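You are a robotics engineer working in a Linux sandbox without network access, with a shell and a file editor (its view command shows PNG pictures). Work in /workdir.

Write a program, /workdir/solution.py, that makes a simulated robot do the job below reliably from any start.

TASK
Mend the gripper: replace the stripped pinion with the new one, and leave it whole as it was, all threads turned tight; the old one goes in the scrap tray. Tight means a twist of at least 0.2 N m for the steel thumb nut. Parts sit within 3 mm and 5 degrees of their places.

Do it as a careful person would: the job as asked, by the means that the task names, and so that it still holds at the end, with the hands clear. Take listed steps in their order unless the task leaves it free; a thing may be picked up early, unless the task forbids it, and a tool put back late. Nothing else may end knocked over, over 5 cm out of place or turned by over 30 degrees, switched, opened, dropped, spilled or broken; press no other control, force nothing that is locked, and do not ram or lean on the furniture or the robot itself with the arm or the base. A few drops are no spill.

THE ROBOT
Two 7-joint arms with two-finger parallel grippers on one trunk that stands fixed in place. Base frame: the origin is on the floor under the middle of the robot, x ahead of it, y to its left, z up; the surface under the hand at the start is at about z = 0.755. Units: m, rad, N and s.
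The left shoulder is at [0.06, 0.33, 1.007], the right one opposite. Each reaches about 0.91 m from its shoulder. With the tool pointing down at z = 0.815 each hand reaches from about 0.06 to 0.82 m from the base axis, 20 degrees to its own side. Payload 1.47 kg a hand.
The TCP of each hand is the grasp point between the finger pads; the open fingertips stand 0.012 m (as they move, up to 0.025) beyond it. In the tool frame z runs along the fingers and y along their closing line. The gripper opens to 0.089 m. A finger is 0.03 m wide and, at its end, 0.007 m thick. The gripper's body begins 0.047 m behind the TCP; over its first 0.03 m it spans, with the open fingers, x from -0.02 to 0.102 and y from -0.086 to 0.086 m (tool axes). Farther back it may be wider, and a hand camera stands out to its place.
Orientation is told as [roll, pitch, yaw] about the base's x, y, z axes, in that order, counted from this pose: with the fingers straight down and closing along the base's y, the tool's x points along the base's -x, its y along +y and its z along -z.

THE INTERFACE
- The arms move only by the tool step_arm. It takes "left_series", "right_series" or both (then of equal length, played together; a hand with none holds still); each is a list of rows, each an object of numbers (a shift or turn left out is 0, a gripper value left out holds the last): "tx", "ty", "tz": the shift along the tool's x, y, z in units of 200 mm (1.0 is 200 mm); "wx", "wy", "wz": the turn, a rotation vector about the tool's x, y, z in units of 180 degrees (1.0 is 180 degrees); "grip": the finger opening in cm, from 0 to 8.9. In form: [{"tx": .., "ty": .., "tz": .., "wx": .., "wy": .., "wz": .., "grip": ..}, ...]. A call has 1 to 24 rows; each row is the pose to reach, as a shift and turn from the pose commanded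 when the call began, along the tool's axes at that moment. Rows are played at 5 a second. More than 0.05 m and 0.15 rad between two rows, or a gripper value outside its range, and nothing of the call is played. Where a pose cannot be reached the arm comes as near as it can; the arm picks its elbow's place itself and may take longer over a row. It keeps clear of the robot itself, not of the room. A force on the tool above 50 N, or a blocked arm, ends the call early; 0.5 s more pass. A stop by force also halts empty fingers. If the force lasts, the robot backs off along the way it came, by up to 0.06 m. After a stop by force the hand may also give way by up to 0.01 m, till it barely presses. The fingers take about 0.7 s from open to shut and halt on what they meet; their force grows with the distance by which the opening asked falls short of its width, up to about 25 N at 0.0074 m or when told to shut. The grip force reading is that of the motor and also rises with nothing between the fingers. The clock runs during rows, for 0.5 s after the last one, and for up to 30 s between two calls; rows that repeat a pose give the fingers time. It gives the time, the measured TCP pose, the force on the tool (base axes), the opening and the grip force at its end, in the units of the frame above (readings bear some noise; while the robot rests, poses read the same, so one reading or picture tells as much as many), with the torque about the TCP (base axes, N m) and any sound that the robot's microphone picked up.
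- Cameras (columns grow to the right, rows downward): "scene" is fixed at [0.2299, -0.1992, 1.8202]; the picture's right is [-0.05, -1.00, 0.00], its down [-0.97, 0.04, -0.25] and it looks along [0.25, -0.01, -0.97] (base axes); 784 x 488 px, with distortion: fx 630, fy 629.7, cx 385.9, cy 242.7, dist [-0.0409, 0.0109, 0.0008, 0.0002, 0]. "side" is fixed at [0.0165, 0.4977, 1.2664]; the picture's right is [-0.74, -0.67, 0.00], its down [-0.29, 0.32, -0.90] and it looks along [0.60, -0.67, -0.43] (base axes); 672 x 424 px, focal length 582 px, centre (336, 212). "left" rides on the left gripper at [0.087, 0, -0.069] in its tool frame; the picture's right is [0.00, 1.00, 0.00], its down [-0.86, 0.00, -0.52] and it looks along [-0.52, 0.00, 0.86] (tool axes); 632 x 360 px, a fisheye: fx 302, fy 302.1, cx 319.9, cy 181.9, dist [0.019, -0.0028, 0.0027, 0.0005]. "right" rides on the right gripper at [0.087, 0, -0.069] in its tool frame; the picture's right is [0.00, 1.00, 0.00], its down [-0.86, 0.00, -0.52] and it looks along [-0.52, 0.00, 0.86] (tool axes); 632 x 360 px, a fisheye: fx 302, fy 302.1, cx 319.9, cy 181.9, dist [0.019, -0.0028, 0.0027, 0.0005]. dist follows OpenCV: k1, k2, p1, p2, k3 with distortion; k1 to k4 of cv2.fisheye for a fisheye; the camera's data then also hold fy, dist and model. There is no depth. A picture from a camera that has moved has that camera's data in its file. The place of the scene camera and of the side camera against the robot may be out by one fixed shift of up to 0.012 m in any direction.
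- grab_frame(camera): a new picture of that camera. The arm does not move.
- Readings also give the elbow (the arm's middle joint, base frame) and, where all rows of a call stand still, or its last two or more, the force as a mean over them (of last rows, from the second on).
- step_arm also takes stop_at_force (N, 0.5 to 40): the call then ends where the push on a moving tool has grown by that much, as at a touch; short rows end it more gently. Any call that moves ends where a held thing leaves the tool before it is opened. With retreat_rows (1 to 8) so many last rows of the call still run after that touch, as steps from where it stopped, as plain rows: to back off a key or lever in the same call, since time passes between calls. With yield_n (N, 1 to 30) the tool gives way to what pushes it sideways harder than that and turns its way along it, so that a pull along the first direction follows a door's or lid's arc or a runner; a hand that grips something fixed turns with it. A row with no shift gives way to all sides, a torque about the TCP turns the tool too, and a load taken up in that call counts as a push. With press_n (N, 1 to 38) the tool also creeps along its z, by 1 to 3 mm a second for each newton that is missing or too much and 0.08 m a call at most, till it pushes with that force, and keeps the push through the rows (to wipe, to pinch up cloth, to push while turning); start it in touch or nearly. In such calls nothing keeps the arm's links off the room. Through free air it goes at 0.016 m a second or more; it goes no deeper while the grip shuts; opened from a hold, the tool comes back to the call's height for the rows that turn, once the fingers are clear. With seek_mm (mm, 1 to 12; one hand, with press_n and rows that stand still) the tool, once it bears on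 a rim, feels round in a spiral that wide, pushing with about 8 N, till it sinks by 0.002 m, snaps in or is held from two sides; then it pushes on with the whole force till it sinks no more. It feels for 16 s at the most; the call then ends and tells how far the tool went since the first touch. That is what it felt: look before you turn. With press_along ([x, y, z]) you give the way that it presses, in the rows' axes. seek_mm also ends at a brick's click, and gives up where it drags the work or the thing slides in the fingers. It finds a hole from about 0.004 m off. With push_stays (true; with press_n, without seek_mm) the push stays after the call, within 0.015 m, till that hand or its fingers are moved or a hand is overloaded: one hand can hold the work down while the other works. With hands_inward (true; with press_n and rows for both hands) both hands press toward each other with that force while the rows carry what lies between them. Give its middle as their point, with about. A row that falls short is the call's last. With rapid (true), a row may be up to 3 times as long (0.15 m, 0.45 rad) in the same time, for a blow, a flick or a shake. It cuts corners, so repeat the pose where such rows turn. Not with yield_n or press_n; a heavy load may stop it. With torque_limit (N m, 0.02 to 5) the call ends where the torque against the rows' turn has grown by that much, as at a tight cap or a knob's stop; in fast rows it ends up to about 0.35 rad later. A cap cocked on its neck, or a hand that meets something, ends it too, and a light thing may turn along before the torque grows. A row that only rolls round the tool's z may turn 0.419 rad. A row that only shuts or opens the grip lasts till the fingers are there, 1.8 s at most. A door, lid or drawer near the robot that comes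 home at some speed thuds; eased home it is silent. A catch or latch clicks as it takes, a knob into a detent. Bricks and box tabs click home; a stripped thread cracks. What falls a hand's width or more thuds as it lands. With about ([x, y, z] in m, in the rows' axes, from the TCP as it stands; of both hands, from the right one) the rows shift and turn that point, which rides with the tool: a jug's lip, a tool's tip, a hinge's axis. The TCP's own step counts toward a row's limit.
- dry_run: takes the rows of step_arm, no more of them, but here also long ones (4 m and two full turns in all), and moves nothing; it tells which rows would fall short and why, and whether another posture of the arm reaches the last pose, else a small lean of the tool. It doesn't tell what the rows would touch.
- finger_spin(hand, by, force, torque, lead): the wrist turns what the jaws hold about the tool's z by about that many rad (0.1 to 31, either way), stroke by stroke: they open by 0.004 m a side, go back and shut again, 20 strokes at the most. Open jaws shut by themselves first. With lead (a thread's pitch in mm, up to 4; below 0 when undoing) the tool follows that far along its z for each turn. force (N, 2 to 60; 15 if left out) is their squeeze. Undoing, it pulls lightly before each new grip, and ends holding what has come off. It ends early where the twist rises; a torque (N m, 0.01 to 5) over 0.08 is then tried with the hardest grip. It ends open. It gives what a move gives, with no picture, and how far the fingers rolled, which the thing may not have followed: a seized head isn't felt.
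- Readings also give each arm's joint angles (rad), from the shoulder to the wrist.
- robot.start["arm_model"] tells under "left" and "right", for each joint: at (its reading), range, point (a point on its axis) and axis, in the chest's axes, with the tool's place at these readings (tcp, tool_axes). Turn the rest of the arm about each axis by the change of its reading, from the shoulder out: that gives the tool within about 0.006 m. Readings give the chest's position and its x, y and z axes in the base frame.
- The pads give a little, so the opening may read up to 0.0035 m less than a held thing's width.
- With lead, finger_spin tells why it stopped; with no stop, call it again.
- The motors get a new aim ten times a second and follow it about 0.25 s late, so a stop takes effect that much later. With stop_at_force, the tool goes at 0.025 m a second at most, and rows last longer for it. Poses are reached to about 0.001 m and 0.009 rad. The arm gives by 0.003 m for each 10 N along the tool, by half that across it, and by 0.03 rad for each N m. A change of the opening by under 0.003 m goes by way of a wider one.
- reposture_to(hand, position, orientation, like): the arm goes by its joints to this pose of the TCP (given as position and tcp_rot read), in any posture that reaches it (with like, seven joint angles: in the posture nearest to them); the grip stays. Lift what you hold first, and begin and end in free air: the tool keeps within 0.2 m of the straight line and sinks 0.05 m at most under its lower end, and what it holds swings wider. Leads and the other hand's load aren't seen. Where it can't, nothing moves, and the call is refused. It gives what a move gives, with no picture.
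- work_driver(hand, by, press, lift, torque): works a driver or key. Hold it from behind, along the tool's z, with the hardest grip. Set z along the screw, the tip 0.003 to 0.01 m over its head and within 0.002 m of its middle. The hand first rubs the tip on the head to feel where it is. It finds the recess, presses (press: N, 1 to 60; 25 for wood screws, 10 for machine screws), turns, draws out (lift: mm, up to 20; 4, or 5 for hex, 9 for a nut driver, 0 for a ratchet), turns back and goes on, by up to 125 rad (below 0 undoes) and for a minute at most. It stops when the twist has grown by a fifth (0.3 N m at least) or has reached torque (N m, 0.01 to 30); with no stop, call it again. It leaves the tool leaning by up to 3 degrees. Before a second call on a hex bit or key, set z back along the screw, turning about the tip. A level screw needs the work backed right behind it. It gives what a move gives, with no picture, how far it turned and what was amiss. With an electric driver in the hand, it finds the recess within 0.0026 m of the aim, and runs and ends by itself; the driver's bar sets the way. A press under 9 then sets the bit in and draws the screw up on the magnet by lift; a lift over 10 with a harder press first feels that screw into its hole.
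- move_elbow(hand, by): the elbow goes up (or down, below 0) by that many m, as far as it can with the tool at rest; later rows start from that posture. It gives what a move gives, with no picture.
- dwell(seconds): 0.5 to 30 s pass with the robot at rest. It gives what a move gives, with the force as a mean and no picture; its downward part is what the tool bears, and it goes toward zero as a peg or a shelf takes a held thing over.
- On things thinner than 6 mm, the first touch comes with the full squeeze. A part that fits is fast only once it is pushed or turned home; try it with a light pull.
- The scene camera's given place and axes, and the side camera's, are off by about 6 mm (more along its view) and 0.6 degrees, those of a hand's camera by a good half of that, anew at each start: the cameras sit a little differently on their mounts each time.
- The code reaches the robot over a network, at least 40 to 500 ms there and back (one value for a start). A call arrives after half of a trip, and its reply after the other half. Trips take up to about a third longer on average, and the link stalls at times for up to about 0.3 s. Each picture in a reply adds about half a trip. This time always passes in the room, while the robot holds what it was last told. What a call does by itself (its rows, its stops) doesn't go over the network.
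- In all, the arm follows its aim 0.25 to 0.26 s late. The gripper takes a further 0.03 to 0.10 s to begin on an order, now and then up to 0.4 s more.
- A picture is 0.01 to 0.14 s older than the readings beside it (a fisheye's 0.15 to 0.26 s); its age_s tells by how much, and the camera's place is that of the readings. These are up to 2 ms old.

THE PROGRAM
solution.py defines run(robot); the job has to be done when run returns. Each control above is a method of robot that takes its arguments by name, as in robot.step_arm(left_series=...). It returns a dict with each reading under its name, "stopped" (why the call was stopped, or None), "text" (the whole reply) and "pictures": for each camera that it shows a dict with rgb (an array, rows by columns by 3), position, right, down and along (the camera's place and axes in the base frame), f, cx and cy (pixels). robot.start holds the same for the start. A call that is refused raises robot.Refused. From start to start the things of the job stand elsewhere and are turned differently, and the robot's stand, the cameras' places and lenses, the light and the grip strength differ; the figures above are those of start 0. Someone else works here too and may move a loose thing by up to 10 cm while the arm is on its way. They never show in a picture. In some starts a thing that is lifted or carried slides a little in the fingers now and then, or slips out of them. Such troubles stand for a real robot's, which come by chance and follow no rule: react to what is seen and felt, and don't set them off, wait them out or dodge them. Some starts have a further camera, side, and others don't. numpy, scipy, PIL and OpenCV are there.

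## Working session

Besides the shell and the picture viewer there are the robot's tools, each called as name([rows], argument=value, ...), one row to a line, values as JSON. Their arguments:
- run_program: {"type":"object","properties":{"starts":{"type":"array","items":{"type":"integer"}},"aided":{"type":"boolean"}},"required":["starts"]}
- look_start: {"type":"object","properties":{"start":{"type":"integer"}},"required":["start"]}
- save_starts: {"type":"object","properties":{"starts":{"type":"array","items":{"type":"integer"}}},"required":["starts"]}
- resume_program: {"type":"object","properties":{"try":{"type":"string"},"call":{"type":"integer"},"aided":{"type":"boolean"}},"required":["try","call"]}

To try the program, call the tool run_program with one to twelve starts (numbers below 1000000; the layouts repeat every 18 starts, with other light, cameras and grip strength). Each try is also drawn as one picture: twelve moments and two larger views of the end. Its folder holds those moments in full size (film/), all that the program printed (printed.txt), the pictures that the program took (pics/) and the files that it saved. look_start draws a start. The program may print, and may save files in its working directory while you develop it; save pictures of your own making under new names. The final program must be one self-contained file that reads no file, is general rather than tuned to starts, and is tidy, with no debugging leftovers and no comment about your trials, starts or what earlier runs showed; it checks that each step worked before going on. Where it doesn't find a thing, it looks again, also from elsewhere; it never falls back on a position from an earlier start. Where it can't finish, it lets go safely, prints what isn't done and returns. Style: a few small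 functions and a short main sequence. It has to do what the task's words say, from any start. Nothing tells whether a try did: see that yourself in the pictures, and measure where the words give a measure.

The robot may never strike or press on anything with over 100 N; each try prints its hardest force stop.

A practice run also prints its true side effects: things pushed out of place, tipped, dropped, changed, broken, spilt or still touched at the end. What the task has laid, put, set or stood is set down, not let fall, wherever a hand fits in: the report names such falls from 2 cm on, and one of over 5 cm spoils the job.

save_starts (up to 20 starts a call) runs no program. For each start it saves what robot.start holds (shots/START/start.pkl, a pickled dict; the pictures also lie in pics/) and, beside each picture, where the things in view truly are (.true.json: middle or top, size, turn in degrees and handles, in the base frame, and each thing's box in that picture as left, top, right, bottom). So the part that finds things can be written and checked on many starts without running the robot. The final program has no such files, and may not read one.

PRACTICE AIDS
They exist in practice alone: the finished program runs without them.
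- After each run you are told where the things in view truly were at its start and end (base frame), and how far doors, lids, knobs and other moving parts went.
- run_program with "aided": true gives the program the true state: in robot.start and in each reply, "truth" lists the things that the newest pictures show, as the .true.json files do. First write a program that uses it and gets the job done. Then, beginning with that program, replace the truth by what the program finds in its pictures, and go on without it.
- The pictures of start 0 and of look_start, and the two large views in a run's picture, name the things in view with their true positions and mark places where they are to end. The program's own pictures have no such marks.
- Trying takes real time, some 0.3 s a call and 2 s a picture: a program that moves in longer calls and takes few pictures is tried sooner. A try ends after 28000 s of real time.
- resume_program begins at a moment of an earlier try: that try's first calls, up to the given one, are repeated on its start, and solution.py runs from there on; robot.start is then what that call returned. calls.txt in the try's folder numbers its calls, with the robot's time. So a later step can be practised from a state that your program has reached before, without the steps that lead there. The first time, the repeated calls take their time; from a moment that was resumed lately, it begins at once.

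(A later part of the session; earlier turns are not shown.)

run_program(starts=[5,17], aided=true)

```text
start 5: the program ran to its end; ended at 35 s after 14 calls; force stops 2, the hardest at 67 N; side effects: none; picture: runs/013_start5/film.png
truly, at the start (base frame, m): pinion middle [0.51, 0.238, 0.771], turned -94.0 degrees; bronze sleeve middle [0.42, 0.23, 0.845], turned -90.0 degrees; bearing bridge middle [0.42, 0.23, 0.857], turned -90.0 degrees; steel thumb nut middle [0.42, 0.282, 0.869], turned -90.0 degrees; steel thumb nut middle [0.42, 0.178, 0.869], turned -90.0 degrees; stripped pinion middle [0.42, 0.23, 0.827], turned -90.0 degrees; scrap top [0.38, 0.44, 0.759], turned -90.0 degrees; gripper leaflet middle [0.501, -0.081, 0.888], turned -87.0 degrees; scrap tray middle [0.38, 0.44, 0.769], turned -90.0 degrees
truly, at the end (base frame, m): pinion middle [0.51, 0.238, 0.771], turned -94.0 degrees; bronze sleeve middle [0.42, 0.23, 0.845], turned -90.0 degrees; bearing bridge middle [0.42, 0.23, 0.857], turned -90.0 degrees; steel thumb nut middle [0.42, 0.282, 0.869], turned -90.0 degrees; steel thumb nut middle [0.42, 0.178, 0.869], turned -121.0 degrees; stripped pinion middle [0.42, 0.23, 0.827], turned -90.0 degrees; scrap top [0.38, 0.44, 0.759], turned -90.0 degrees; scrap tray middle [0.38, 0.44, 0.769], turned -90.0 degrees; gripper leaflet middle [0.501, -0.081, 0.888], turned -87.0 degrees
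rep r [-0.4, -0.3, -0.3] 4.2 [-0.7, -0.47, -0.03, 1.96, -0.01, 1.65, 0.78] 1.2922 None
rep l [0.0, -0.5, -0.4] 6.0 [0.24, -0.96, 0.15, 2.55, 0.12, 1.54, 2.42] 1.2192 None
mv l [0.1, 1.0, -2.5] 8.1 [0.12, -0.33, 0.14, 2.34, 0.05, 1.13, 2.32] 1.3027 None
mv l [0.2, 0.6, -0.6] 12.0 [0.36, -0.32, -0.21, 2.47, -0.08, 0.99, 0.38] 1.3005 None
elb l [0.2, 0.6, -0.4] 12.9 [0.36, -0.32, -0.21, 2.47, -0.08, 0.99, 0.38] 1.3005 None
mv l [0.1, -0.7, -1.1] 16.8 [-0.06, -0.79, 0.09, 3.1, 0.09, 0.83, 2.03] 1.2504 None
mv l [0.3, -1.0, 1.4] 19.3 [0.3, -0.14, 0.48, 2.61, 0.1, 0.65, 2.26] 1.3055 None
elb l [0.3, -0.6, 1.4] 20.2 [0.3, -0.14, 0.48, 2.62, 0.1, 0.65, 2.26] 1.3055 None
mv l [0.0, 0.0, 0.0] 21.9 [0.22, -0.26, 0.28, 2.55, 0.14, 0.87, 1.87] 1.3028 stopped in row 5 (left hand): the force on the tool passed its limit at 67 N (the readings are from after the stop); the commanded pose is now the measured one
elb l [1.1, -0.4, 1.3] 22.9 [0.21, -0.26, 0.28, 2.55, 0.13, 0.87, 1.88] 1.3027 None
51, 0.775]
right_elbow: [-0.0066, -0.2749, 1.2941]
chest position: [-0.0002, 0.0001, 1.0069]
chest axes: [[1.0, 0.0, 0.0], [0.0, 1.0, 0.0001], [0.0, -0.0001, 1.0]]
stops so far: 1, the hardest at 67 N
rep l [89.9, -168.9, -40.6] 24.0 [0.21, -0.3, 0.28, 2.57, 0.14, 0.9, 1.87] 1.3024 stopped (left hand): the force on the tool passed its limit at 60 N (the readings are from after the stop); the commanded pose is now the measured one
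rep l [-0.3, 0.0, 0.3] 29.0 [0.83, -0.6, -0.07, 2.69, -0.04, 1.06, -1.82] 1.277 None
rep l [0.2, -0.5, 0.1] 33.6 [-0.42, -0.59, 0.67, 2.57, 0.4, 1.08, 1.54] 1.2738 None
mv l [0.3, -0.3, 0.2] 34.9 [-0.42, -0.59, 0.67, 2.57, 0.4, 1.08, 1.54] 1.2738 None

start 17: the program ran to its end; ended at 34 s after 14 calls; force stops 0; side effects: none; picture: runs/013_start17/film.png
truly, at the start (base frame, m): pinion middle [0.478, -0.314, 0.767], turned -96.0 degrees; bronze sleeve middle [0.62, -0.07, 0.845], turned -90.0 degrees; bearing bridge middle [0.62, -0.07, 0.857], turned -90.0 degrees; steel thumb nut middle [0.62, -0.018, 0.869], turned -90.0 degrees; steel thumb nut middle [0.62, -0.122, 0.869], turned -90.0 degrees; stripped pinion middle [0.62, -0.07, 0.827], turned -90.0 degrees; scrap top [0.58, 0.14, 0.759], turned -90.0 degrees; scrap tray middle [0.58, 0.14, 0.769], turned -90.0 degrees
truly, at the end (base frame, m): pinion middle [0.478, -0.314, 0.767], turned -96.0 degrees; bronze sleeve middle [0.62, -0.07, 0.845], turned -90.0 degrees; bearing bridge middle [0.62, -0.07, 0.857], turned -90.0 degrees; steel thumb nut middle [0.62, -0.018, 0.869], turned -90.0 degrees; steel thumb nut middle [0.62, -0.122, 0.869], turned -3.0 degrees; stripped pinion middle [0.62, -0.07, 0.827], turned -90.0 degrees; scrap top [0.58, 0.14, 0.759], turned -90.0 degrees; scrap tray middle [0.58, 0.14, 0.769], turned -90.0 degrees; gripper leaflet middle [0.773, -0.38, 0.888], turned -94.0 degrees
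rep l [-0.3, 0.5, -0.3] 4.5 [-0.69, -0.47, -0.04, 1.96, -0.01, 1.65, 0.77] 1.2961 None
rep r [1.0, 0.3, -0.5] 6.2 [0.63, -0.03, -0.04, 1.87, -0.0, 1.31, -1.5] 1.303 None
mv r [1.4, -0.4, -2.8] 8.2 [0.49, 0.52, -0.08, 1.3, 0.04, 1.32, -1.68] 1.2344 None
mv r [-1.1, -0.4, -1.1] 12.0 [0.73, 0.65, -0.33, 1.27, 0.21, 1.26, 0.22] 1.2118 None
elb r [-1.0, -0.5, -0.9] 12.9 [0.73, 0.65, -0.33, 1.27, 0.21, 1.26, 0.22] 1.2118 None
mv r [0.1, 0.5, 1.6] 16.6 [0.7, 0.41, 0.02, 1.9, -0.02, 0.83, -1.36] 1.252 None
mv r [-0.4, 0.8, 0.3] 19.0 [0.4, 0.21, -0.16, 2.21, 0.05, 0.72, -1.38] 1.284 None
elb r [-0.4, 0.8, 0.3] 19.9 [0.4, 0.21, -0.16, 2.21, 0.05, 0.72, -1.38] 1.286 None
mv r [-2.1, -0.7, 3.2] 22.1 [0.53, 0.53, -0.13, 1.43, 0.07, 1.19, -1.18] 1.2335 None
elb r [-2.2, -0.9, 3.1] 22.9 [0.53, 0.52, -0.13, 1.43, 0.07, 1.19, -1.18] 1.2337 None
elbow: [0.2288, -0.2379, 1.2337]
right hand out of reach, approached as far as the arm can: row 1
chest position: [0.0001, -0.0, 1.0069]
chest axes: [[1.0, 0.0, 0.0], [0.0, 1.0, 0.0], [0.0, 0.0, 1.0]]
rep r [-0.6, -0.2, -0.2] 24.1 [0.62, 0.28, 0.11, 1.8, -0.04, 1.06, -1.34] 1.2732 None
rep r [0.0, 0.0, 0.3] 28.8 [0.47, -0.06, -0.1, 2.22, -0.01, 0.98, 2.13] 1.3002 None
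rep r [0.2, -0.2, -0.3] 33.0 [0.33, 0.38, 0.17, 1.66, -0.07, 1.11, -1.06] 1.2597 None
mv r [0.0, 0.1, -0.2] 34.2 [0.33, 0.38, 0.17, 1.66, -0.07, 1.11, -1.05] 1.2597 None
```

```bash
cd /workdir && ls -la . dev runs && cat dev/hand.py dev/cam.py dev/tr.py dev/mont.py
```

```text
.:
total 44
drwxr-xr-x  8 agent agent 4096 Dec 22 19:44 .
drwxr-xr-x 22 root  root  4096 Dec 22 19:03 ..
drwxr-xr-x  2 agent agent 4096 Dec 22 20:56 dev
drwxr-xr-x  2 agent agent 4096 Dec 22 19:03 pics
drwxr-xr-x 21 agent agent 4096 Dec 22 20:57 runs
drwxr-xr-x 40 agent agent 4096 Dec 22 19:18 shots
-rw-r--r--  1 agent agent 4262 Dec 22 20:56 solution.py
drwxr-xr-x  3 agent agent 4096 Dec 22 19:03 start0
drwxr-xr-x  2 agent agent 4096 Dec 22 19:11 view

dev:
total 68
drwxr-xr-x 2 agent agent 4096 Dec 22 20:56 .
drwxr-xr-x 8 agent agent 4096 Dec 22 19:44 ..
-rw-r--r-- 1 agent agent 3034 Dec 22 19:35 base.py
-rw-r--r-- 1 agent agent 1695 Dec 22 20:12 c1.py
-rw-r--r-- 1 agent agent 1493 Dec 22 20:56 c2.py
-rw-r--r-- 1 agent agent  889 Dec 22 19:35 cam.py
-rw-r--r-- 1 agent agent  592 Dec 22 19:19 e1.py
-rw-r--r-- 1 agent agent 1057 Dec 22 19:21 e2.py
-rw-r--r-- 1 agent agent 1352 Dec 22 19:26 e3.py
-rw-r--r-- 1 agent agent 1084 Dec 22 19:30 e4.py
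-rw-r--r-- 1 agent agent 2149 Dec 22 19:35 e5.py
-rw-r--r-- 1 agent agent 1398 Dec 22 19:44 e6.py
-rw-r--r-- 1 agent agent 2794 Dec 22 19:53 e7.py
-rw-r--r-- 1 agent agent 2358 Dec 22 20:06 e8.py
-rw-r--r-- 1 agent agent 2769 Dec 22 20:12 hand.py
-rw-r--r-- 1 agent agent  612 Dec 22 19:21 mont.py
-rw-r--r-- 1 agent agent  336 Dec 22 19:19 tr.py

runs:
total 84
drwxr-xr-x 21 agent agent 4096 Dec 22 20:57 .
drwxr-xr-x  8 agent agent 4096 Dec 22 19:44 ..
drwxr-xr-x  4 agent agent 4096 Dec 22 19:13 002_start4
drwxr-xr-x  4 agent agent 4096 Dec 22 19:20 004_start4
drwxr-xr-x  4 agent agent 4096 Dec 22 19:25 005_start4
drwxr-xr-x  4 agent agent 4096 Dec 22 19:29 006_start4
drwxr-xr-x  4 agent agent 4096 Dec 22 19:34 007_start4
drwxr-xr-x  4 agent agent 4096 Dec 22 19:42 008_start4
drwxr-xr-x  4 agent agent 4096 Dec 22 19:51 009_start4
drwxr-xr-x  4 agent agent 4096 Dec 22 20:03 010_start4
drwxr-xr-x  3 agent agent 4096 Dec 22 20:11 011_start4
drwxr-xr-x  4 agent agent 4096 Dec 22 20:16 012_start0
drwxr-xr-x  4 agent agent 4096 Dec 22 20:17 012_start1
drwxr-xr-x  4 agent agent 4096 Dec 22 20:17 012_start10
drwxr-xr-x  4 agent agent 4096 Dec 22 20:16 012_start15
drwxr-xr-x  4 agent agent 4096 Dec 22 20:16 012_start17
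drwxr-xr-x  4 agent agent 4096 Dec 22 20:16 012_start2
drwxr-xr-x  4 agent agent 4096 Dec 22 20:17 012_start5
drwxr-xr-x  4 agent agent 4096 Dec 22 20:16 012_start8
drwxr-xr-x  4 agent agent 4096 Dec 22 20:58 013_start17
drwxr-xr-x  4 agent agent 4096 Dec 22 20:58 013_start5
import numpy as np, cv2, pickle, time
from scipy.spatial.transform import Rotation
UP = np.array([0.0, 0.0, 1.0])
class Trouble(Exception): pass
def wrap(a): return (a + np.pi) % (2 * np.pi) - np.pi
def tool_axes(heading, lean=0.0):
    return Rotation.from_euler("ZXY", [heading, np.pi, lean]).as_matrix()
class Hand:
    def __init__(self, robot, side):
        self.robot, self.side = robot, side
        self.shoulder = np.add(robot.start["arm_model"][side]["point"][0], robot.start["chest position"])
        self.reading = robot.start
        self.heading = np.pi if side == "right" else -np.pi
        self.adopt()
    def read(self, name): return np.array(self.reading[f"{self.side}_{name}"], float)
    @property
    def position(self): return self.read("position")
    @property
    def axes(self): return Rotation.from_euler("xyz", self.read("tcp_rot")).as_matrix() @ tool_axes(np.pi)
    def adopt(self):
        self.aim, self.aim_axes = self.position, self.axes
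        self.heading += wrap(np.arctan2(self.aim_axes[0, 1], -self.aim_axes[1, 1]) - self.heading)
        self.lean = np.arctan2(self.aim_axes[2, 0], -self.aim_axes[2, 2])
    def play(self, poses, grip=None, **options):
        for first in range(0, len(poses), 20):
            rows = []
            for place, heading, lean in poses[first:first + 20]:
                shift = self.aim_axes.T @ (place - self.aim) / 0.2
                turn = Rotation.from_matrix(self.aim_axes.T @ tool_axes(heading, lean)).as_rotvec() / np.pi
                rows.append(dict(zip(("tx", "ty", "tz", "wx", "wy", "wz"), [*shift.tolist(), *turn.tolist()])))
            if grip is not None: rows[0]["grip"] = 100 * grip
            self.reading = self.robot.step_arm(**{f"{self.side}_series": rows}, **options)
            self.aim, self.heading, self.lean, self.aim_axes = place, heading, lean, tool_axes(heading, lean)
            if self.reading["stopped"]:
                self.adopt(); return False
        return True
    def move(self, place, heading=None, lean=0.0, stride=0.04, **options):
        heading = self.heading if heading is None else heading
        start, end = np.r_[self.aim, self.heading, self.lean], np.r_[place, heading, lean]
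        count = 1 + int(max(np.linalg.norm((end - start)[:3]) / stride, np.linalg.norm((end - start)[3:]) / 0.14))
        path = [start + (end - start) * min(k / count, 1) for k in range(1, count + 3)]
        return self.play([(p[:3], p[3], p[4]) for p in path], **options)
    def snap(self, tag):
        r = self.robot.grab_frame(camera=self.side)
        pic = dict(r['pictures'][self.side], tag=tag, p=self.position, R=self.axes, w=float(self.read('gripper_width')), truth=r.get('truth'), side=self.side)
        LOG.append(pic); return pic
LOG=[]
import numpy as np, cv2
def project(c,P):
    d=np.asarray(P,float)-c['position']
    x,y,z=d@c['right'],d@c['down'],d@c['along']
    k=c.get('dist')
    if c.get('model')=='fisheye':
        r=np.hypot(x,y)+1e-12; th=np.arctan2(r,z); t2=th*th
        s=th*(1+t2*(k[0]+t2*(k[1]+t2*(k[2]+t2*k[3]))))/r
        u,v=x*s,y*s
    else:
        z=np.maximum(z,1e-3); u,v=x/z,y/z
        if k is not None:
            r2=u*u+v*v; g=1+r2*(k[0]+r2*(k[1]+r2*k[4]))
            u,v=u*g+2*k[2]*u*v+k[3]*(r2+2*u*u), v*g+k[2]*(r2+2*v*v)+2*k[3]*u*v
    return np.stack([c['cx']+c['f']*u,c['cy']+c.get('fy',c['f'])*v],-1)
def ortho(c,ctr,z,hx,hy,res):
    xs=ctr[0]+np.arange(hx,-hx,-res); ys=ctr[1]+np.arange(hy,-hy,-res)
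    X,Y=np.meshgrid(xs,ys,indexing='ij')
    uv=project(c,np.stack([X,Y,np.full_like(X,z)],-1)).astype(np.float32)
    return cv2.remap(c['rgb'],uv[...,0],uv[...,1],cv2.INTER_CUBIC)
import json,glob,pickle,numpy as np
def truth(i):
    d={}
    for f in glob.glob(f'/workdir/shots/{i}/pics/*.true.json'):
        for o in json.load(open(f))['things']:
            c=o.get('centre',o.get('top'))
            d.setdefault(o['name'],{})[str(c)]=(np.array(c),o['yaw'])
    return {k:list(v.values()) for k,v in d.items()}
import sys,cv2,numpy as np
def mont(ims,cols,out,scale=1.0):
    ims=[cv2.resize(i,None,fx=scale,fy=scale,interpolation=cv2.INTER_CUBIC if scale>1 else cv2.INTER_AREA) if scale!=1 else i for i in ims]
    h=max(i.shape[0] for i in ims); w=max(i.shape[1] for i in ims)
    rows=(len(ims)+cols-1)//cols
    W=np.zeros((h*rows,w*cols,3),np.uint8)
    for k,i in enumerate(ims): W[h*(k//cols):h*(k//cols)+i.shape[0],w*(k%cols):w*(k%cols)+i.shape[1]]=i
    cv2.imwrite(out,W[...,::-1])
if __name__=='__main__':
    mont([cv2.imread(f)[...,::-1] for f in sys.argv[4:]],int(sys.argv[2]),sys.argv[1],float(sys.argv[3]))
```

View /workdir/start0/pics/000_scene.png

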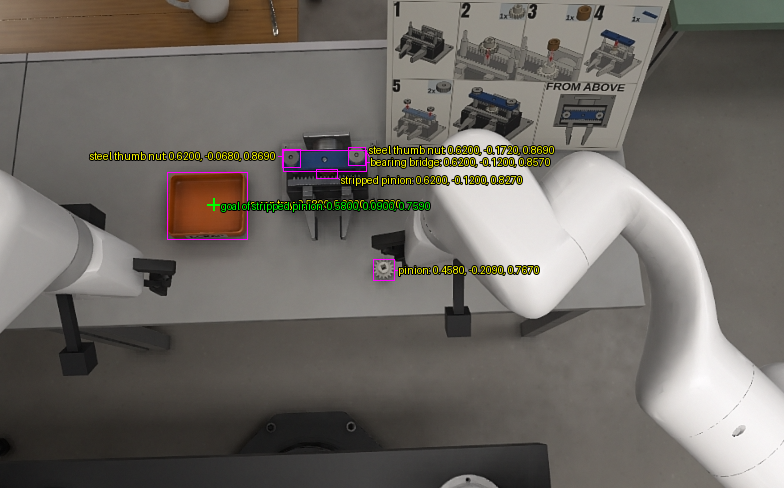

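```bash
cd /workdir && cat dev/base.py dev/e4.py dev/e5.py dev/e6.py dev/e7.py dev/e8.py dev/c1.py dev/c2.py
```

```text
import numpy as np, cv2, pickle, time
from scipy.spatial.transform import Rotation as Rot
DOWN = np.diag([-1.0, 1.0, -1.0])
def tool_axes(roll=0.0, pitch=0.0, yaw=0.0):
    return Rot.from_euler('xyz', [roll, pitch, yaw]).as_matrix() @ DOWN
class Arm:
    def __init__(s, robot, side):
        s.robot, s.side = robot, side
        s.r = robot.start
        s.log = []
    def take(s, r):
        s.r = r
        return r
    @property
    def p(s): return np.array(s.r[s.side + '_position'], float)
    @property
    def R(s): return tool_axes(*s.r[s.side + '_tcp_rot'])
    @property
    def w(s): return s.r[s.side + '_gripper_width']
    @property
    def f(s): return np.array(s.r[s.side + '_contact_force'], float)
    def rows(s, p, R, step=0.04, turn=0.14, grip=None):
        d = s.R.T @ (np.asarray(p) - s.p)
        w = Rot.from_matrix(s.R.T @ R).as_rotvec()
        n = max(1, int(np.ceil(max(np.linalg.norm(d) / step, np.linalg.norm(w) / turn))))
        out = []
        for k in range(1, n + 1):
            a = k / n
            row = dict(zip(('tx', 'ty', 'tz', 'wx', 'wy', 'wz'), map(float, [*(a * d / 0.2), *(a * w / np.pi)])))
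            if grip is not None: row['grip'] = grip * 100
            out.append(row)
        return out
    def play(s, rows, **kw):
        return s.take(s.robot.step_arm(**{s.side + '_series': rows}, **kw))
    def go(s, p, R=None, step=0.04, turn=0.14, grip=None, **kw):
        R = s.R if R is None else R
        while True:
            rows = s.rows(p, R, step, turn, grip)
            r = s.play(rows[:24], **kw)
            if len(rows) <= 24 or r['stopped']: return r
    def grip(s, w):
        return s.play([{'grip': w * 100}])
    def snap(s, tag=''):
        r = s.robot.grab_frame(camera=s.side); s.last=r
        pic = dict(r['pictures'][s.side]); pic['p'] = s.p; pic['R'] = s.R; pic['tag'] = tag; pic['w'] = s.w
        pic['truth'] = r.get('truth')
        s.log.append(pic)
        return pic
    def say(s, tag=''):
        r = s.r; k = s.side
        print(tag, 't', r['t'], 'p', r[k+'_position'], 'rot', r[k+'_tcp_rot'], 'F', r[k+'_contact_force'], 'M', r[k+'_moment'], 'w', r[k+'_gripper_width'], 'gf', r[k+'_gripper_force'], 'q7', r[k+'_joint angles'][6], 'stop', r['stopped'])
def truth_of(r):
    t = r['truth']
    t = t['things'] if isinstance(t, dict) else t
    return t
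def things(r,name): return [(o['centre'],o['yaw'],o['tilt']) for o in truth_of(r) if o['name']==name]
def settle(a,p,R,tol=0.0004,n=4,**kw):
    for k in range(n):
        rows=a.rows(p,R,**kw)
        while len(rows)>22:
            a.play(rows[:22]); rows=a.rows(p,R,**kw)
        a.play(rows+[rows[-1]]*2)
        if np.linalg.norm(a.p-p)<tol: break
def pth(a,*names):
    print('    truth:',[(o['name'][:8],o['centre'],o['yaw'],o['tilt']) for o in truth_of(a.r) if o['name'] in names])
def lower(a,dist,force=4,step=0.003):
    r=a.go(a.p-[0,0,dist],a.R,step=step,stop_at_force=force); a.say('lower'); return r['stopped']
def gripto(a,w): a.play([{'grip':w*100}]*1); a.say('grip')
def run(robot):
    a = Arm(robot, 'right')
    tot=27.9
    n=8; ang=3.1
    for k in range(34):
        t0=time.time()
        rows=[{'grip':3.4}]
        for i in range(1,n+1):
            rows.append({'wz':ang*i/n/np.pi,'tz':0.0015/0.2 if k==0 else 0})
        a.play(rows)
        rows=[{'grip':2.0}]
        for i in range(1,n+1):
            rows.append({'wz':-ang*i/n/np.pi,'tz':-(ang*i/n/2/np.pi*0.001)/0.2})
        a.play(rows); tot+=ang
        z0=a.p[2]
        print(k,round(tot,1),round(time.time()-t0,1),a.p,things(a.r,'steel thumb nut')[0])
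        if tot>45:
            r=a.play([{'tz':-0.003/0.2},{'tz':-0.006/0.2}],stop_at_force=4); print('   pull',round((a.p[2]-z0)*1000,1),a.f,bool(r['stopped']),things(a.r,'steel thumb nut')[0])
            if not r['stopped']: break
            a.play([{'tz':(a.p[2]-z0)/0.2}])
    print('total',tot)
    a.snap(); print(things(a.last,'steel thumb nut'))
    a.go(a.p+[0,0,0.03],a.R,step=0.005,stop_at_force=8); a.say('lift')
    a.snap(); print(things(a.last,'steel thumb nut'))
    pickle.dump(a.log, open('log.pkl','wb'))
def put(a,xy,R,z,w):
    a.go([xy[0],xy[1],a.p[2]],R); a.go([xy[0],xy[1],z+0.01],R); lower(a,0.02); gripto(a,w); a.go(a.p+[0,0,0.05],R); a.snap('put'); a.go([xy[0],xy[1],0.94],R)
def run(robot):
    a = Arm(robot, 'right')
    B=np.array([0.57,-0.07,0])
    R0=tool_axes()
    put(a,B[:2]+[-0.13,0.09],R0,0.782,0.04)
    N=B+[0,-0.052,0.93]
    a.go(N,tool_axes(yaw=-1.5),grip=0.036)
    R=tool_axes(yaw=-3.1)
    settle(a,N,R); N[2]=0.890; settle(a,N,R)
    n=8; ang=3.1; tot=0
    for k in range(20):
        rows=[{'grip':0.0 if k==0 else 2.0}]
        for i in range(1,n+1):
            rows.append({'wz':-ang*i/n/np.pi,'tz':-(ang*i/n/2/np.pi*0.001)/0.2})
        a.play(rows); tot+=ang
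        z0=a.p[2]
        print(k,round(tot,1),a.p,a.f,things(a.r,'steel thumb nut'))
        if tot>30:
            r=a.play([{'tz':-0.003/0.2},{'tz':-0.006/0.2}],stop_at_force=4); print('   pull',round((a.p[2]-z0)*1000,1),a.f,bool(r['stopped']))
            if not r['stopped']: break
            a.play([{'tz':(a.p[2]-z0)/0.2}])
        rows=[{'grip':3.4}]
        for i in range(1,n+1):
            rows.append({'wz':ang*i/n/np.pi})
        a.play(rows)
    a.go(a.p+[0,0,0.035],a.R,step=0.005,stop_at_force=8); a.say('lift')
    put(a,B[:2]+[-0.13,0.14],R0,0.782,0.04)
    R=tool_axes(yaw=-np.pi/2)
    settle(a,B+[0,0,0.92],R,grip=0.042); a.snap('bridge above')
    settle(a,B+[0,0,0.876],R); gripto(a,0.0); a.snap('bridge held')
    a.go(a.p+[0,0,0.04],a.R,step=0.004,stop_at_force=8); a.say('lift'); a.snap('bridge up'); pth(a,'bearing bridge','bronze sleeve')
    put(a,B[:2]+[-0.18,0.1],R,0.778,0.044)
    settle(a,B+[0,0,0.91],R0,grip=0.03); a.snap('sleeve above')
    settle(a,B+[0,0,0.866],R0); gripto(a,0.0); a.snap('sleeve held')
    a.go(a.p+[0,0,0.04],a.R,step=0.004,stop_at_force=8); a.say('lift'); a.snap('sleeve up'); pth(a,'bronze sleeve')
    a.go([a.p[0],a.p[1],0.93],R0)
    put(a,B[:2]+[-0.15,-0.1],R0,0.782,0.03)
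    settle(a,B+[0,0,0.90],R0,grip=0.032); a.snap('pinion above')
    settle(a,B+[0.06,0,0.90],R0,grip=0.032); a.snap('pinion above')
    settle(a,B+[0,0,0.90],R0,grip=0.032)
    pickle.dump(a.log, open('log.pkl','wb'))
def run(robot):
    a = Arm(robot, 'right'); l=Arm(robot,'left')
    l.go([0.35,0.5,1.15],tool_axes()); l.say('left'); a.take(l.r)
    B=np.array([0.57,-0.07,0])
    R0=tool_axes()
    settle(a,B+[0,0,0.853],R0); gripto(a,0.0); a.snap('old held')
    a.go(a.p+[0,0,0.06],a.R,step=0.004,stop_at_force=10); a.say('lift'); a.snap('old up'); pth(a,'stripped pinion')
    a.go([0.53,0.14,0.92],R0); a.go([0.53,0.14,0.81],R0); a.say('tray'); lower(a,0.025); gripto(a,0.04); a.go([0.53,0.14,0.92],R0)
    settle(a,B+[0,0,0.90],R0,grip=0.04); a.snap('shaft')
    settle(a,B+[0.05,0,0.91],R0); a.snap('shaft')
    settle(a,B+[0,0.0,0.91],tool_axes(yaw=-np.pi/2)); a.snap('shaft')
    P=np.array([0.464,-0.298,0])
    R=tool_axes(yaw=np.radians(81-90))
    a.go(P+[0,0,0.92],R)
    settle(a,P+[-0.06,0,0.79],R,grip=0.0); lower(a,0.02); a.say('table closed')
    a.go(a.p+[0,0,0.01],R,grip=0.034); a.play([{}]*3);  lower(a,0.02); a.say('table 34')
    a.go(a.p+[0,0,0.01],R,grip=0.06); a.play([{}]*3);  lower(a,0.02); a.say('table 60')
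    a.go(P+[-0.06,0,0.83],R,grip=0.034)
    settle(a,P+[0.03,0,0.825],R); a.snap('new')
    settle(a,P+[0,0,0.825],R); a.snap('new')
    settle(a,P+[0,0,0.793],R); a.snap('new'); gripto(a,0.0); a.snap('new held')
    a.go(P+[0,0,0.92],R); a.go(B+[0,0,0.92],R0); settle(a,B+[0,0,0.905],R0); a.snap('new above');  pth(a,'pinion')
    pickle.dump(a.log, open('log.pkl','wb'))
def probe(a,B,R0,ztop,zend,offs,name,yaw0=0):
    for dx,dy,dyaw in offs:
        R=tool_axes(yaw=yaw0+np.radians(dyaw))
        T=B+[dx/1000,dy/1000,ztop]
        settle(a,T,R,n=3)
        p0=a.p
        r=a.go(a.p-[0,0,ztop-zend],a.R,step=0.004,stop_at_force=6)
        print(name,(dx,dy,dyaw),'from',np.round((p0-B)[:2]*1000,1),'to',np.round((a.p-B)*1000,1),'F',a.f,'stop',bool(r['stopped']),things(a.r,name))
        a.go([a.p[0],a.p[1],ztop],a.R,step=0.01)
def pick(a,P,R,z,w):
    a.go([a.p[0],a.p[1],0.93],a.R); a.go([P[0],P[1],0.93],R,grip=w); a.go([P[0],P[1],z+0.03],R); settle(a,np.array([P[0],P[1],z]),R); gripto(a,0.0); a.go([P[0],P[1],0.93],R)
def run(robot):
    a = Arm(robot, 'right')
    B=np.array([0.57,-0.07,0])
    R0=tool_axes()
    probe(a,B,R0,0.904,0.850,[(0,0,0),(0,0.8,0),(0,1.6,0),(-1.6,0,0),(0,0,3),(0,0,6),(0,0,10)],'pinion')
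    settle(a,B+[0,0,0.904],R0); a.go(B+[0,0,0.85],R0,step=0.004,stop_at_force=8); a.say('pinion in'); gripto(a,0.03); a.go(B+[0,0,0.905],R0); a.snap('pin in'); pth(a,'pinion')
    pick(a,[0.42,-0.171],R0,0.782,0.03)
    a.go(B+[0,0,0.93],R0); a.snap('sleeve'); pth(a,'bronze sleeve')
    probe(a,B,R0,0.894,0.862,[(0,0,0),(0,1,0),(0,1.8,0),(-1.8,0,0)],'bronze sleeve')
    settle(a,B+[0,0,0.894],R0); a.go(B+[0,0,0.862],R0,step=0.004,stop_at_force=6); a.say('sleeve in'); gripto(a,0.03); a.go(B+[0,0,0.905],R0); pth(a,'bronze sleeve')
    pickle.dump(a.log, open('log.pkl','wb'))
    pick(a,[0.406,0.003],tool_axes(yaw=np.radians(-82)),0.7815,0.04)
    R=tool_axes(yaw=-np.pi/2)
    a.go(B+[0,0,0.93],R); a.snap('bridge'); pth(a,'bearing bridge')
    probe(a,B,R,0.908,0.876,[(0,0,0),(0,1,0),(0,1.8,0),(-1,0,0),(-1.8,0,0),(0,0,1),(0,0,2)],'bearing bridge',-np.pi/2)
    settle(a,B+[0,0,0.908],R); a.go(B+[0,0,0.876],R,step=0.004,stop_at_force=6); a.say('bridge in'); gripto(a,0.04); a.go(B+[0,0,0.92],R); pth(a,'bearing bridge')
    pick(a,[0.442,0.071],R0,0.783,0.036)
    N=B+[0,0.052,0]
    a.go(N+[0,0,0.93],R0); a.snap('nut'); pth(a,'steel thumb nut')
    probe(a,N,R0,0.908,0.890,[(0,0,0),(0,0.8,0),(0,1.6,0),(-1.6,0,0),(0,-2.4,0)],'steel thumb nut')
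    settle(a,N+[0,0,0.908],R0); a.go(N+[0,0,0.89],R0,step=0.004,stop_at_force=6); a.say('nut on')
    n=8; ang=3.1; tot=0
    for k in range(18):
        rows=[{'grip':0.0}]
        for i in range(1,n+1):
            rows.append({'wz':ang*i/n/np.pi,'tz':(ang*i/n/2/np.pi*0.001)/0.2})
        r=a.play(rows,torque_limit=0.15); tot+=ang
        print(k,round(tot,1),a.p,a.r['right_tcp_rot'],a.f,a.r['right_moment'],things(a.r,'steel thumb nut'),r['stopped'])
        if r['stopped']: break
        rows=[{'grip':3.4}]
        for i in range(1,n+1):
            rows.append({'wz':-ang*i/n/np.pi})
        a.play(rows)
    print(r['text'])
    pickle.dump(a.log, open('log.pkl','wb'))
def probe(a,B,ztop,zend,offs,name,yaw0=0):
    for dx,dy,dyaw in offs:
        R=tool_axes(yaw=yaw0+np.radians(dyaw))
        T=B+[dx/1000,dy/1000,ztop]
        settle(a,T,R,n=3)
        p0=a.p; t0=a.r['t']
        r=a.go(a.p-[0,0,ztop-zend],a.R,step=0.004,stop_at_force=8)
        print(name,(dx,dy,dyaw),'from',np.round((p0-B)[:2]*1000,1).tolist(),'to',np.round((a.p-B)*1000,1).tolist(),'stop',bool(r['stopped']),things(a.r,name))
        if a.p[2]>zend+0.012+(0.012 if name=='pinion' else 0):
            t1=time.time()
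            r=a.play([{}]*2,press_n=10,seek_mm=5)
            print('    seek',np.round((a.p-B)*1000,1).tolist(),a.f,round(a.r['t']-t0,1),round(time.time()-t1),r['stopped'],things(a.r,name),{k:v for k,v in r.items() if not k.startswith(('left','right','chest')) and k not in('text','truth','pictures','t','stopped')})
        if a.p[2]>zend+0.005:
            for k in range(2):
                amp=np.radians(8 if name=='pinion' else 2.5)
                rows=[{'wz':amp/np.pi*np.sin(2*np.pi*i/20)} for i in range(1,21)]
                r=a.play(rows,press_n=8)
                print('    wig',np.round((a.p-B)*1000,1).tolist(),a.r['right_tcp_rot'],a.f,a.r['right_moment'],round(a.r['t']-t0,1),r['stopped'],things(a.r,name))
                if a.p[2]<zend+0.005: break
        a.go([a.p[0],a.p[1],ztop],a.R,step=0.01)
def pick(a,P,R,z,w):
    a.go([a.p[0],a.p[1],0.93],a.R); a.go([P[0],P[1],0.93],R,grip=w); a.go([P[0],P[1],z+0.03],R); settle(a,np.array([P[0],P[1],z]),R); gripto(a,0.0); a.go([P[0],P[1],0.93],R)
def run(robot):
    a = Arm(robot, 'right')
    B=np.array([0.57,-0.07,0])
    R0=tool_axes()
    probe(a,B,0.904,0.850,[(0,1.6,0),(-2.5,0,0),(0,0,4),(2,-1,-7)],'pinion')
    settle(a,B+[0,0,0.904],R0); a.go(B+[0,0,0.85],R0,step=0.004,stop_at_force=8); a.say('pinion in'); gripto(a,0.03); a.go(B+[0,0,0.905],R0); pth(a,'pinion')
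    pick(a,[0.42,-0.171],R0,0.782,0.03)
    a.go(B+[0,0,0.93],R0)
    probe(a,B,0.894,0.862,[(-2.5,0,0)],'bronze sleeve')
    settle(a,B+[0,0,0.894],R0); a.go(B+[0,0,0.862],R0,step=0.004,stop_at_force=6); a.say('sleeve in'); gripto(a,0.03); a.go(B+[0,0,0.905],R0); pth(a,'bronze sleeve')
    pick(a,[0.406,0.003],tool_axes(yaw=np.radians(-82)),0.7815,0.04)
    R=tool_axes(yaw=-np.pi/2)
    a.go(B+[0,0,0.93],R)
    probe(a,B,0.908,0.876,[(0,2,0),(-2,0,0),(0,0,2)],'bearing bridge',-np.pi/2)
def run(robot):
    T=robot.start['truth']
    B=np.array([o for o in T if o['name']=='bearing bridge'][0]['centre'])
    hands={s:Hand(robot,s) for s in ('left','right')}
    h=min(hands.values(),key=lambda h:np.linalg.norm((h.shoulder-B)[:2])); o=[x for x in hands.values() if x is not h][0]
    def say(h,t): print(t,h.side,np.round(h.position-h.aim,4),h.reading['t'],h.read('joint angles'),h.read('elbow'),h.reading['stopped'])
    sg=1 if h.side=='right' else -1
    o.move(np.array([0.3,np.sign(o.shoulder[1])*0.52,1.15]),np.radians(sg*-135)); say(o,'park')
    C=np.array([B[0],B[1],0.87])
    for tag,d,hd in [('survey',[-0.17,0,0.17],180),('survey',[-0.17,-0.2,0.17],180),('cal',[0,0,0.13],180),('cal',[0,0,0.06],180),('cal',[0.02,0.02,0.07],135),('cal',[0,0,0.07],90),('cal',[0,0.03,0.08],20 if sg>0 else -90)]:
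        if abs(h.heading-np.radians(sg*hd))>2: h.move(h.aim+[0,0,0.05]); h.move(C+d+[0,0,0.05],np.radians(sg*hd))
        h.move(C+d,np.radians(sg*hd)); say(h,tag); h.snap(tag)
    h.move(C+[0,0.03,0.13]); h.move(C+[0,0.03,0.13],np.radians(sg*90)); 
    h.move(C+[0,0,0.03],grip=0); h.move(C+[0,0,0.0],stride=0.003,stop_at_force=3); say(h,'touch'); print(h.position)
    h.move(C+[0,0,0.13],grip=0.089)
    P=[o for l in LOG for o in l['truth'] if o['name']=='pinion']
    if P:
        P=np.array(P[0]['centre'])
        hd=np.radians(sg*150) if P[0]<B[0]+0.05 else 0.0
        h.move(np.array([P[0],P[1],1.0]),hd); h.snap('pinhigh')
        h.move(np.array([P[0],P[1],0.92])); say(h,'pin'); h.snap('pin')
        h.move(np.array([P[0],P[1],0.84]),grip=0.04); say(h,'pin'); h.snap('pin')
        h.move(np.array([P[0],P[1],1.0]))
    pickle.dump(LOG,open('log.pkl','wb'))
def run(robot):
    T=robot.start['truth']
    B=np.array([o for o in T if o['name']=='bearing bridge'][0]['centre'])
    hands={s:Hand(robot,s) for s in ('left','right')}
    h=min(hands.values(),key=lambda h:np.linalg.norm((h.shoulder-B)[:2])); o=[x for x in hands.values() if x is not h][0]
    def az(h,p): return np.arctan2(*(p-h.shoulder)[1::-1])
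    def say(h,t): print(t,h.side[0],np.round(1000*(h.position-h.aim),1).tolist(),h.reading['t'],np.round(h.read('joint angles'),2).tolist(),h.read('elbow')[2],h.reading['stopped'])
    def rep(h,p,hd):
        sg=1 if h.side=='left' else -1
        a=az(h,p)
        h.reading=robot.reposture_to(hand=h.side,position=list(map(float,p)),orientation=[0,0,float(wrap(hd-np.pi))],like=[float(-sg*a),0.3,0,1.6,0,1.3,float(sg*(hd-a))])
        h.aim,h.heading,h.aim_axes=p,hd,tool_axes(hd); say(h,'rep')
    rep(o,np.array([0.3,np.sign(o.shoulder[1])*0.55,1.15]),np.sign(o.shoulder[1])*1.5)
    C=np.array([B[0],B[1],0.93])
    rep(h,C+[-0.17,0,0.11],np.radians(120))
    for d,hd in [([0,0,0.05],120),([0,0.05,0],10),([-0.15,0.1,-0.1],120),([-0.1,-0.15,-0.1],90),([0,0,0],90)]:
        h.move(C+d,np.radians(hd)); say(h,'mv')
        if d[2]==0 or d[1]<0:
            h.reading=robot.move_elbow(hand=h.side,by=0.1); say(h,'elb')
    print(h.reading['text'][-200:])
    rep(h,C+[-0.15,0.1,0],np.radians(120)); rep(h,C+[-0.15,-0.1,0],np.radians(-150 if h.side=='left' else -100));rep(h,C+[-0.05,0,0],np.radians(90))
    h.move(h.aim); say(h,'mv')
```

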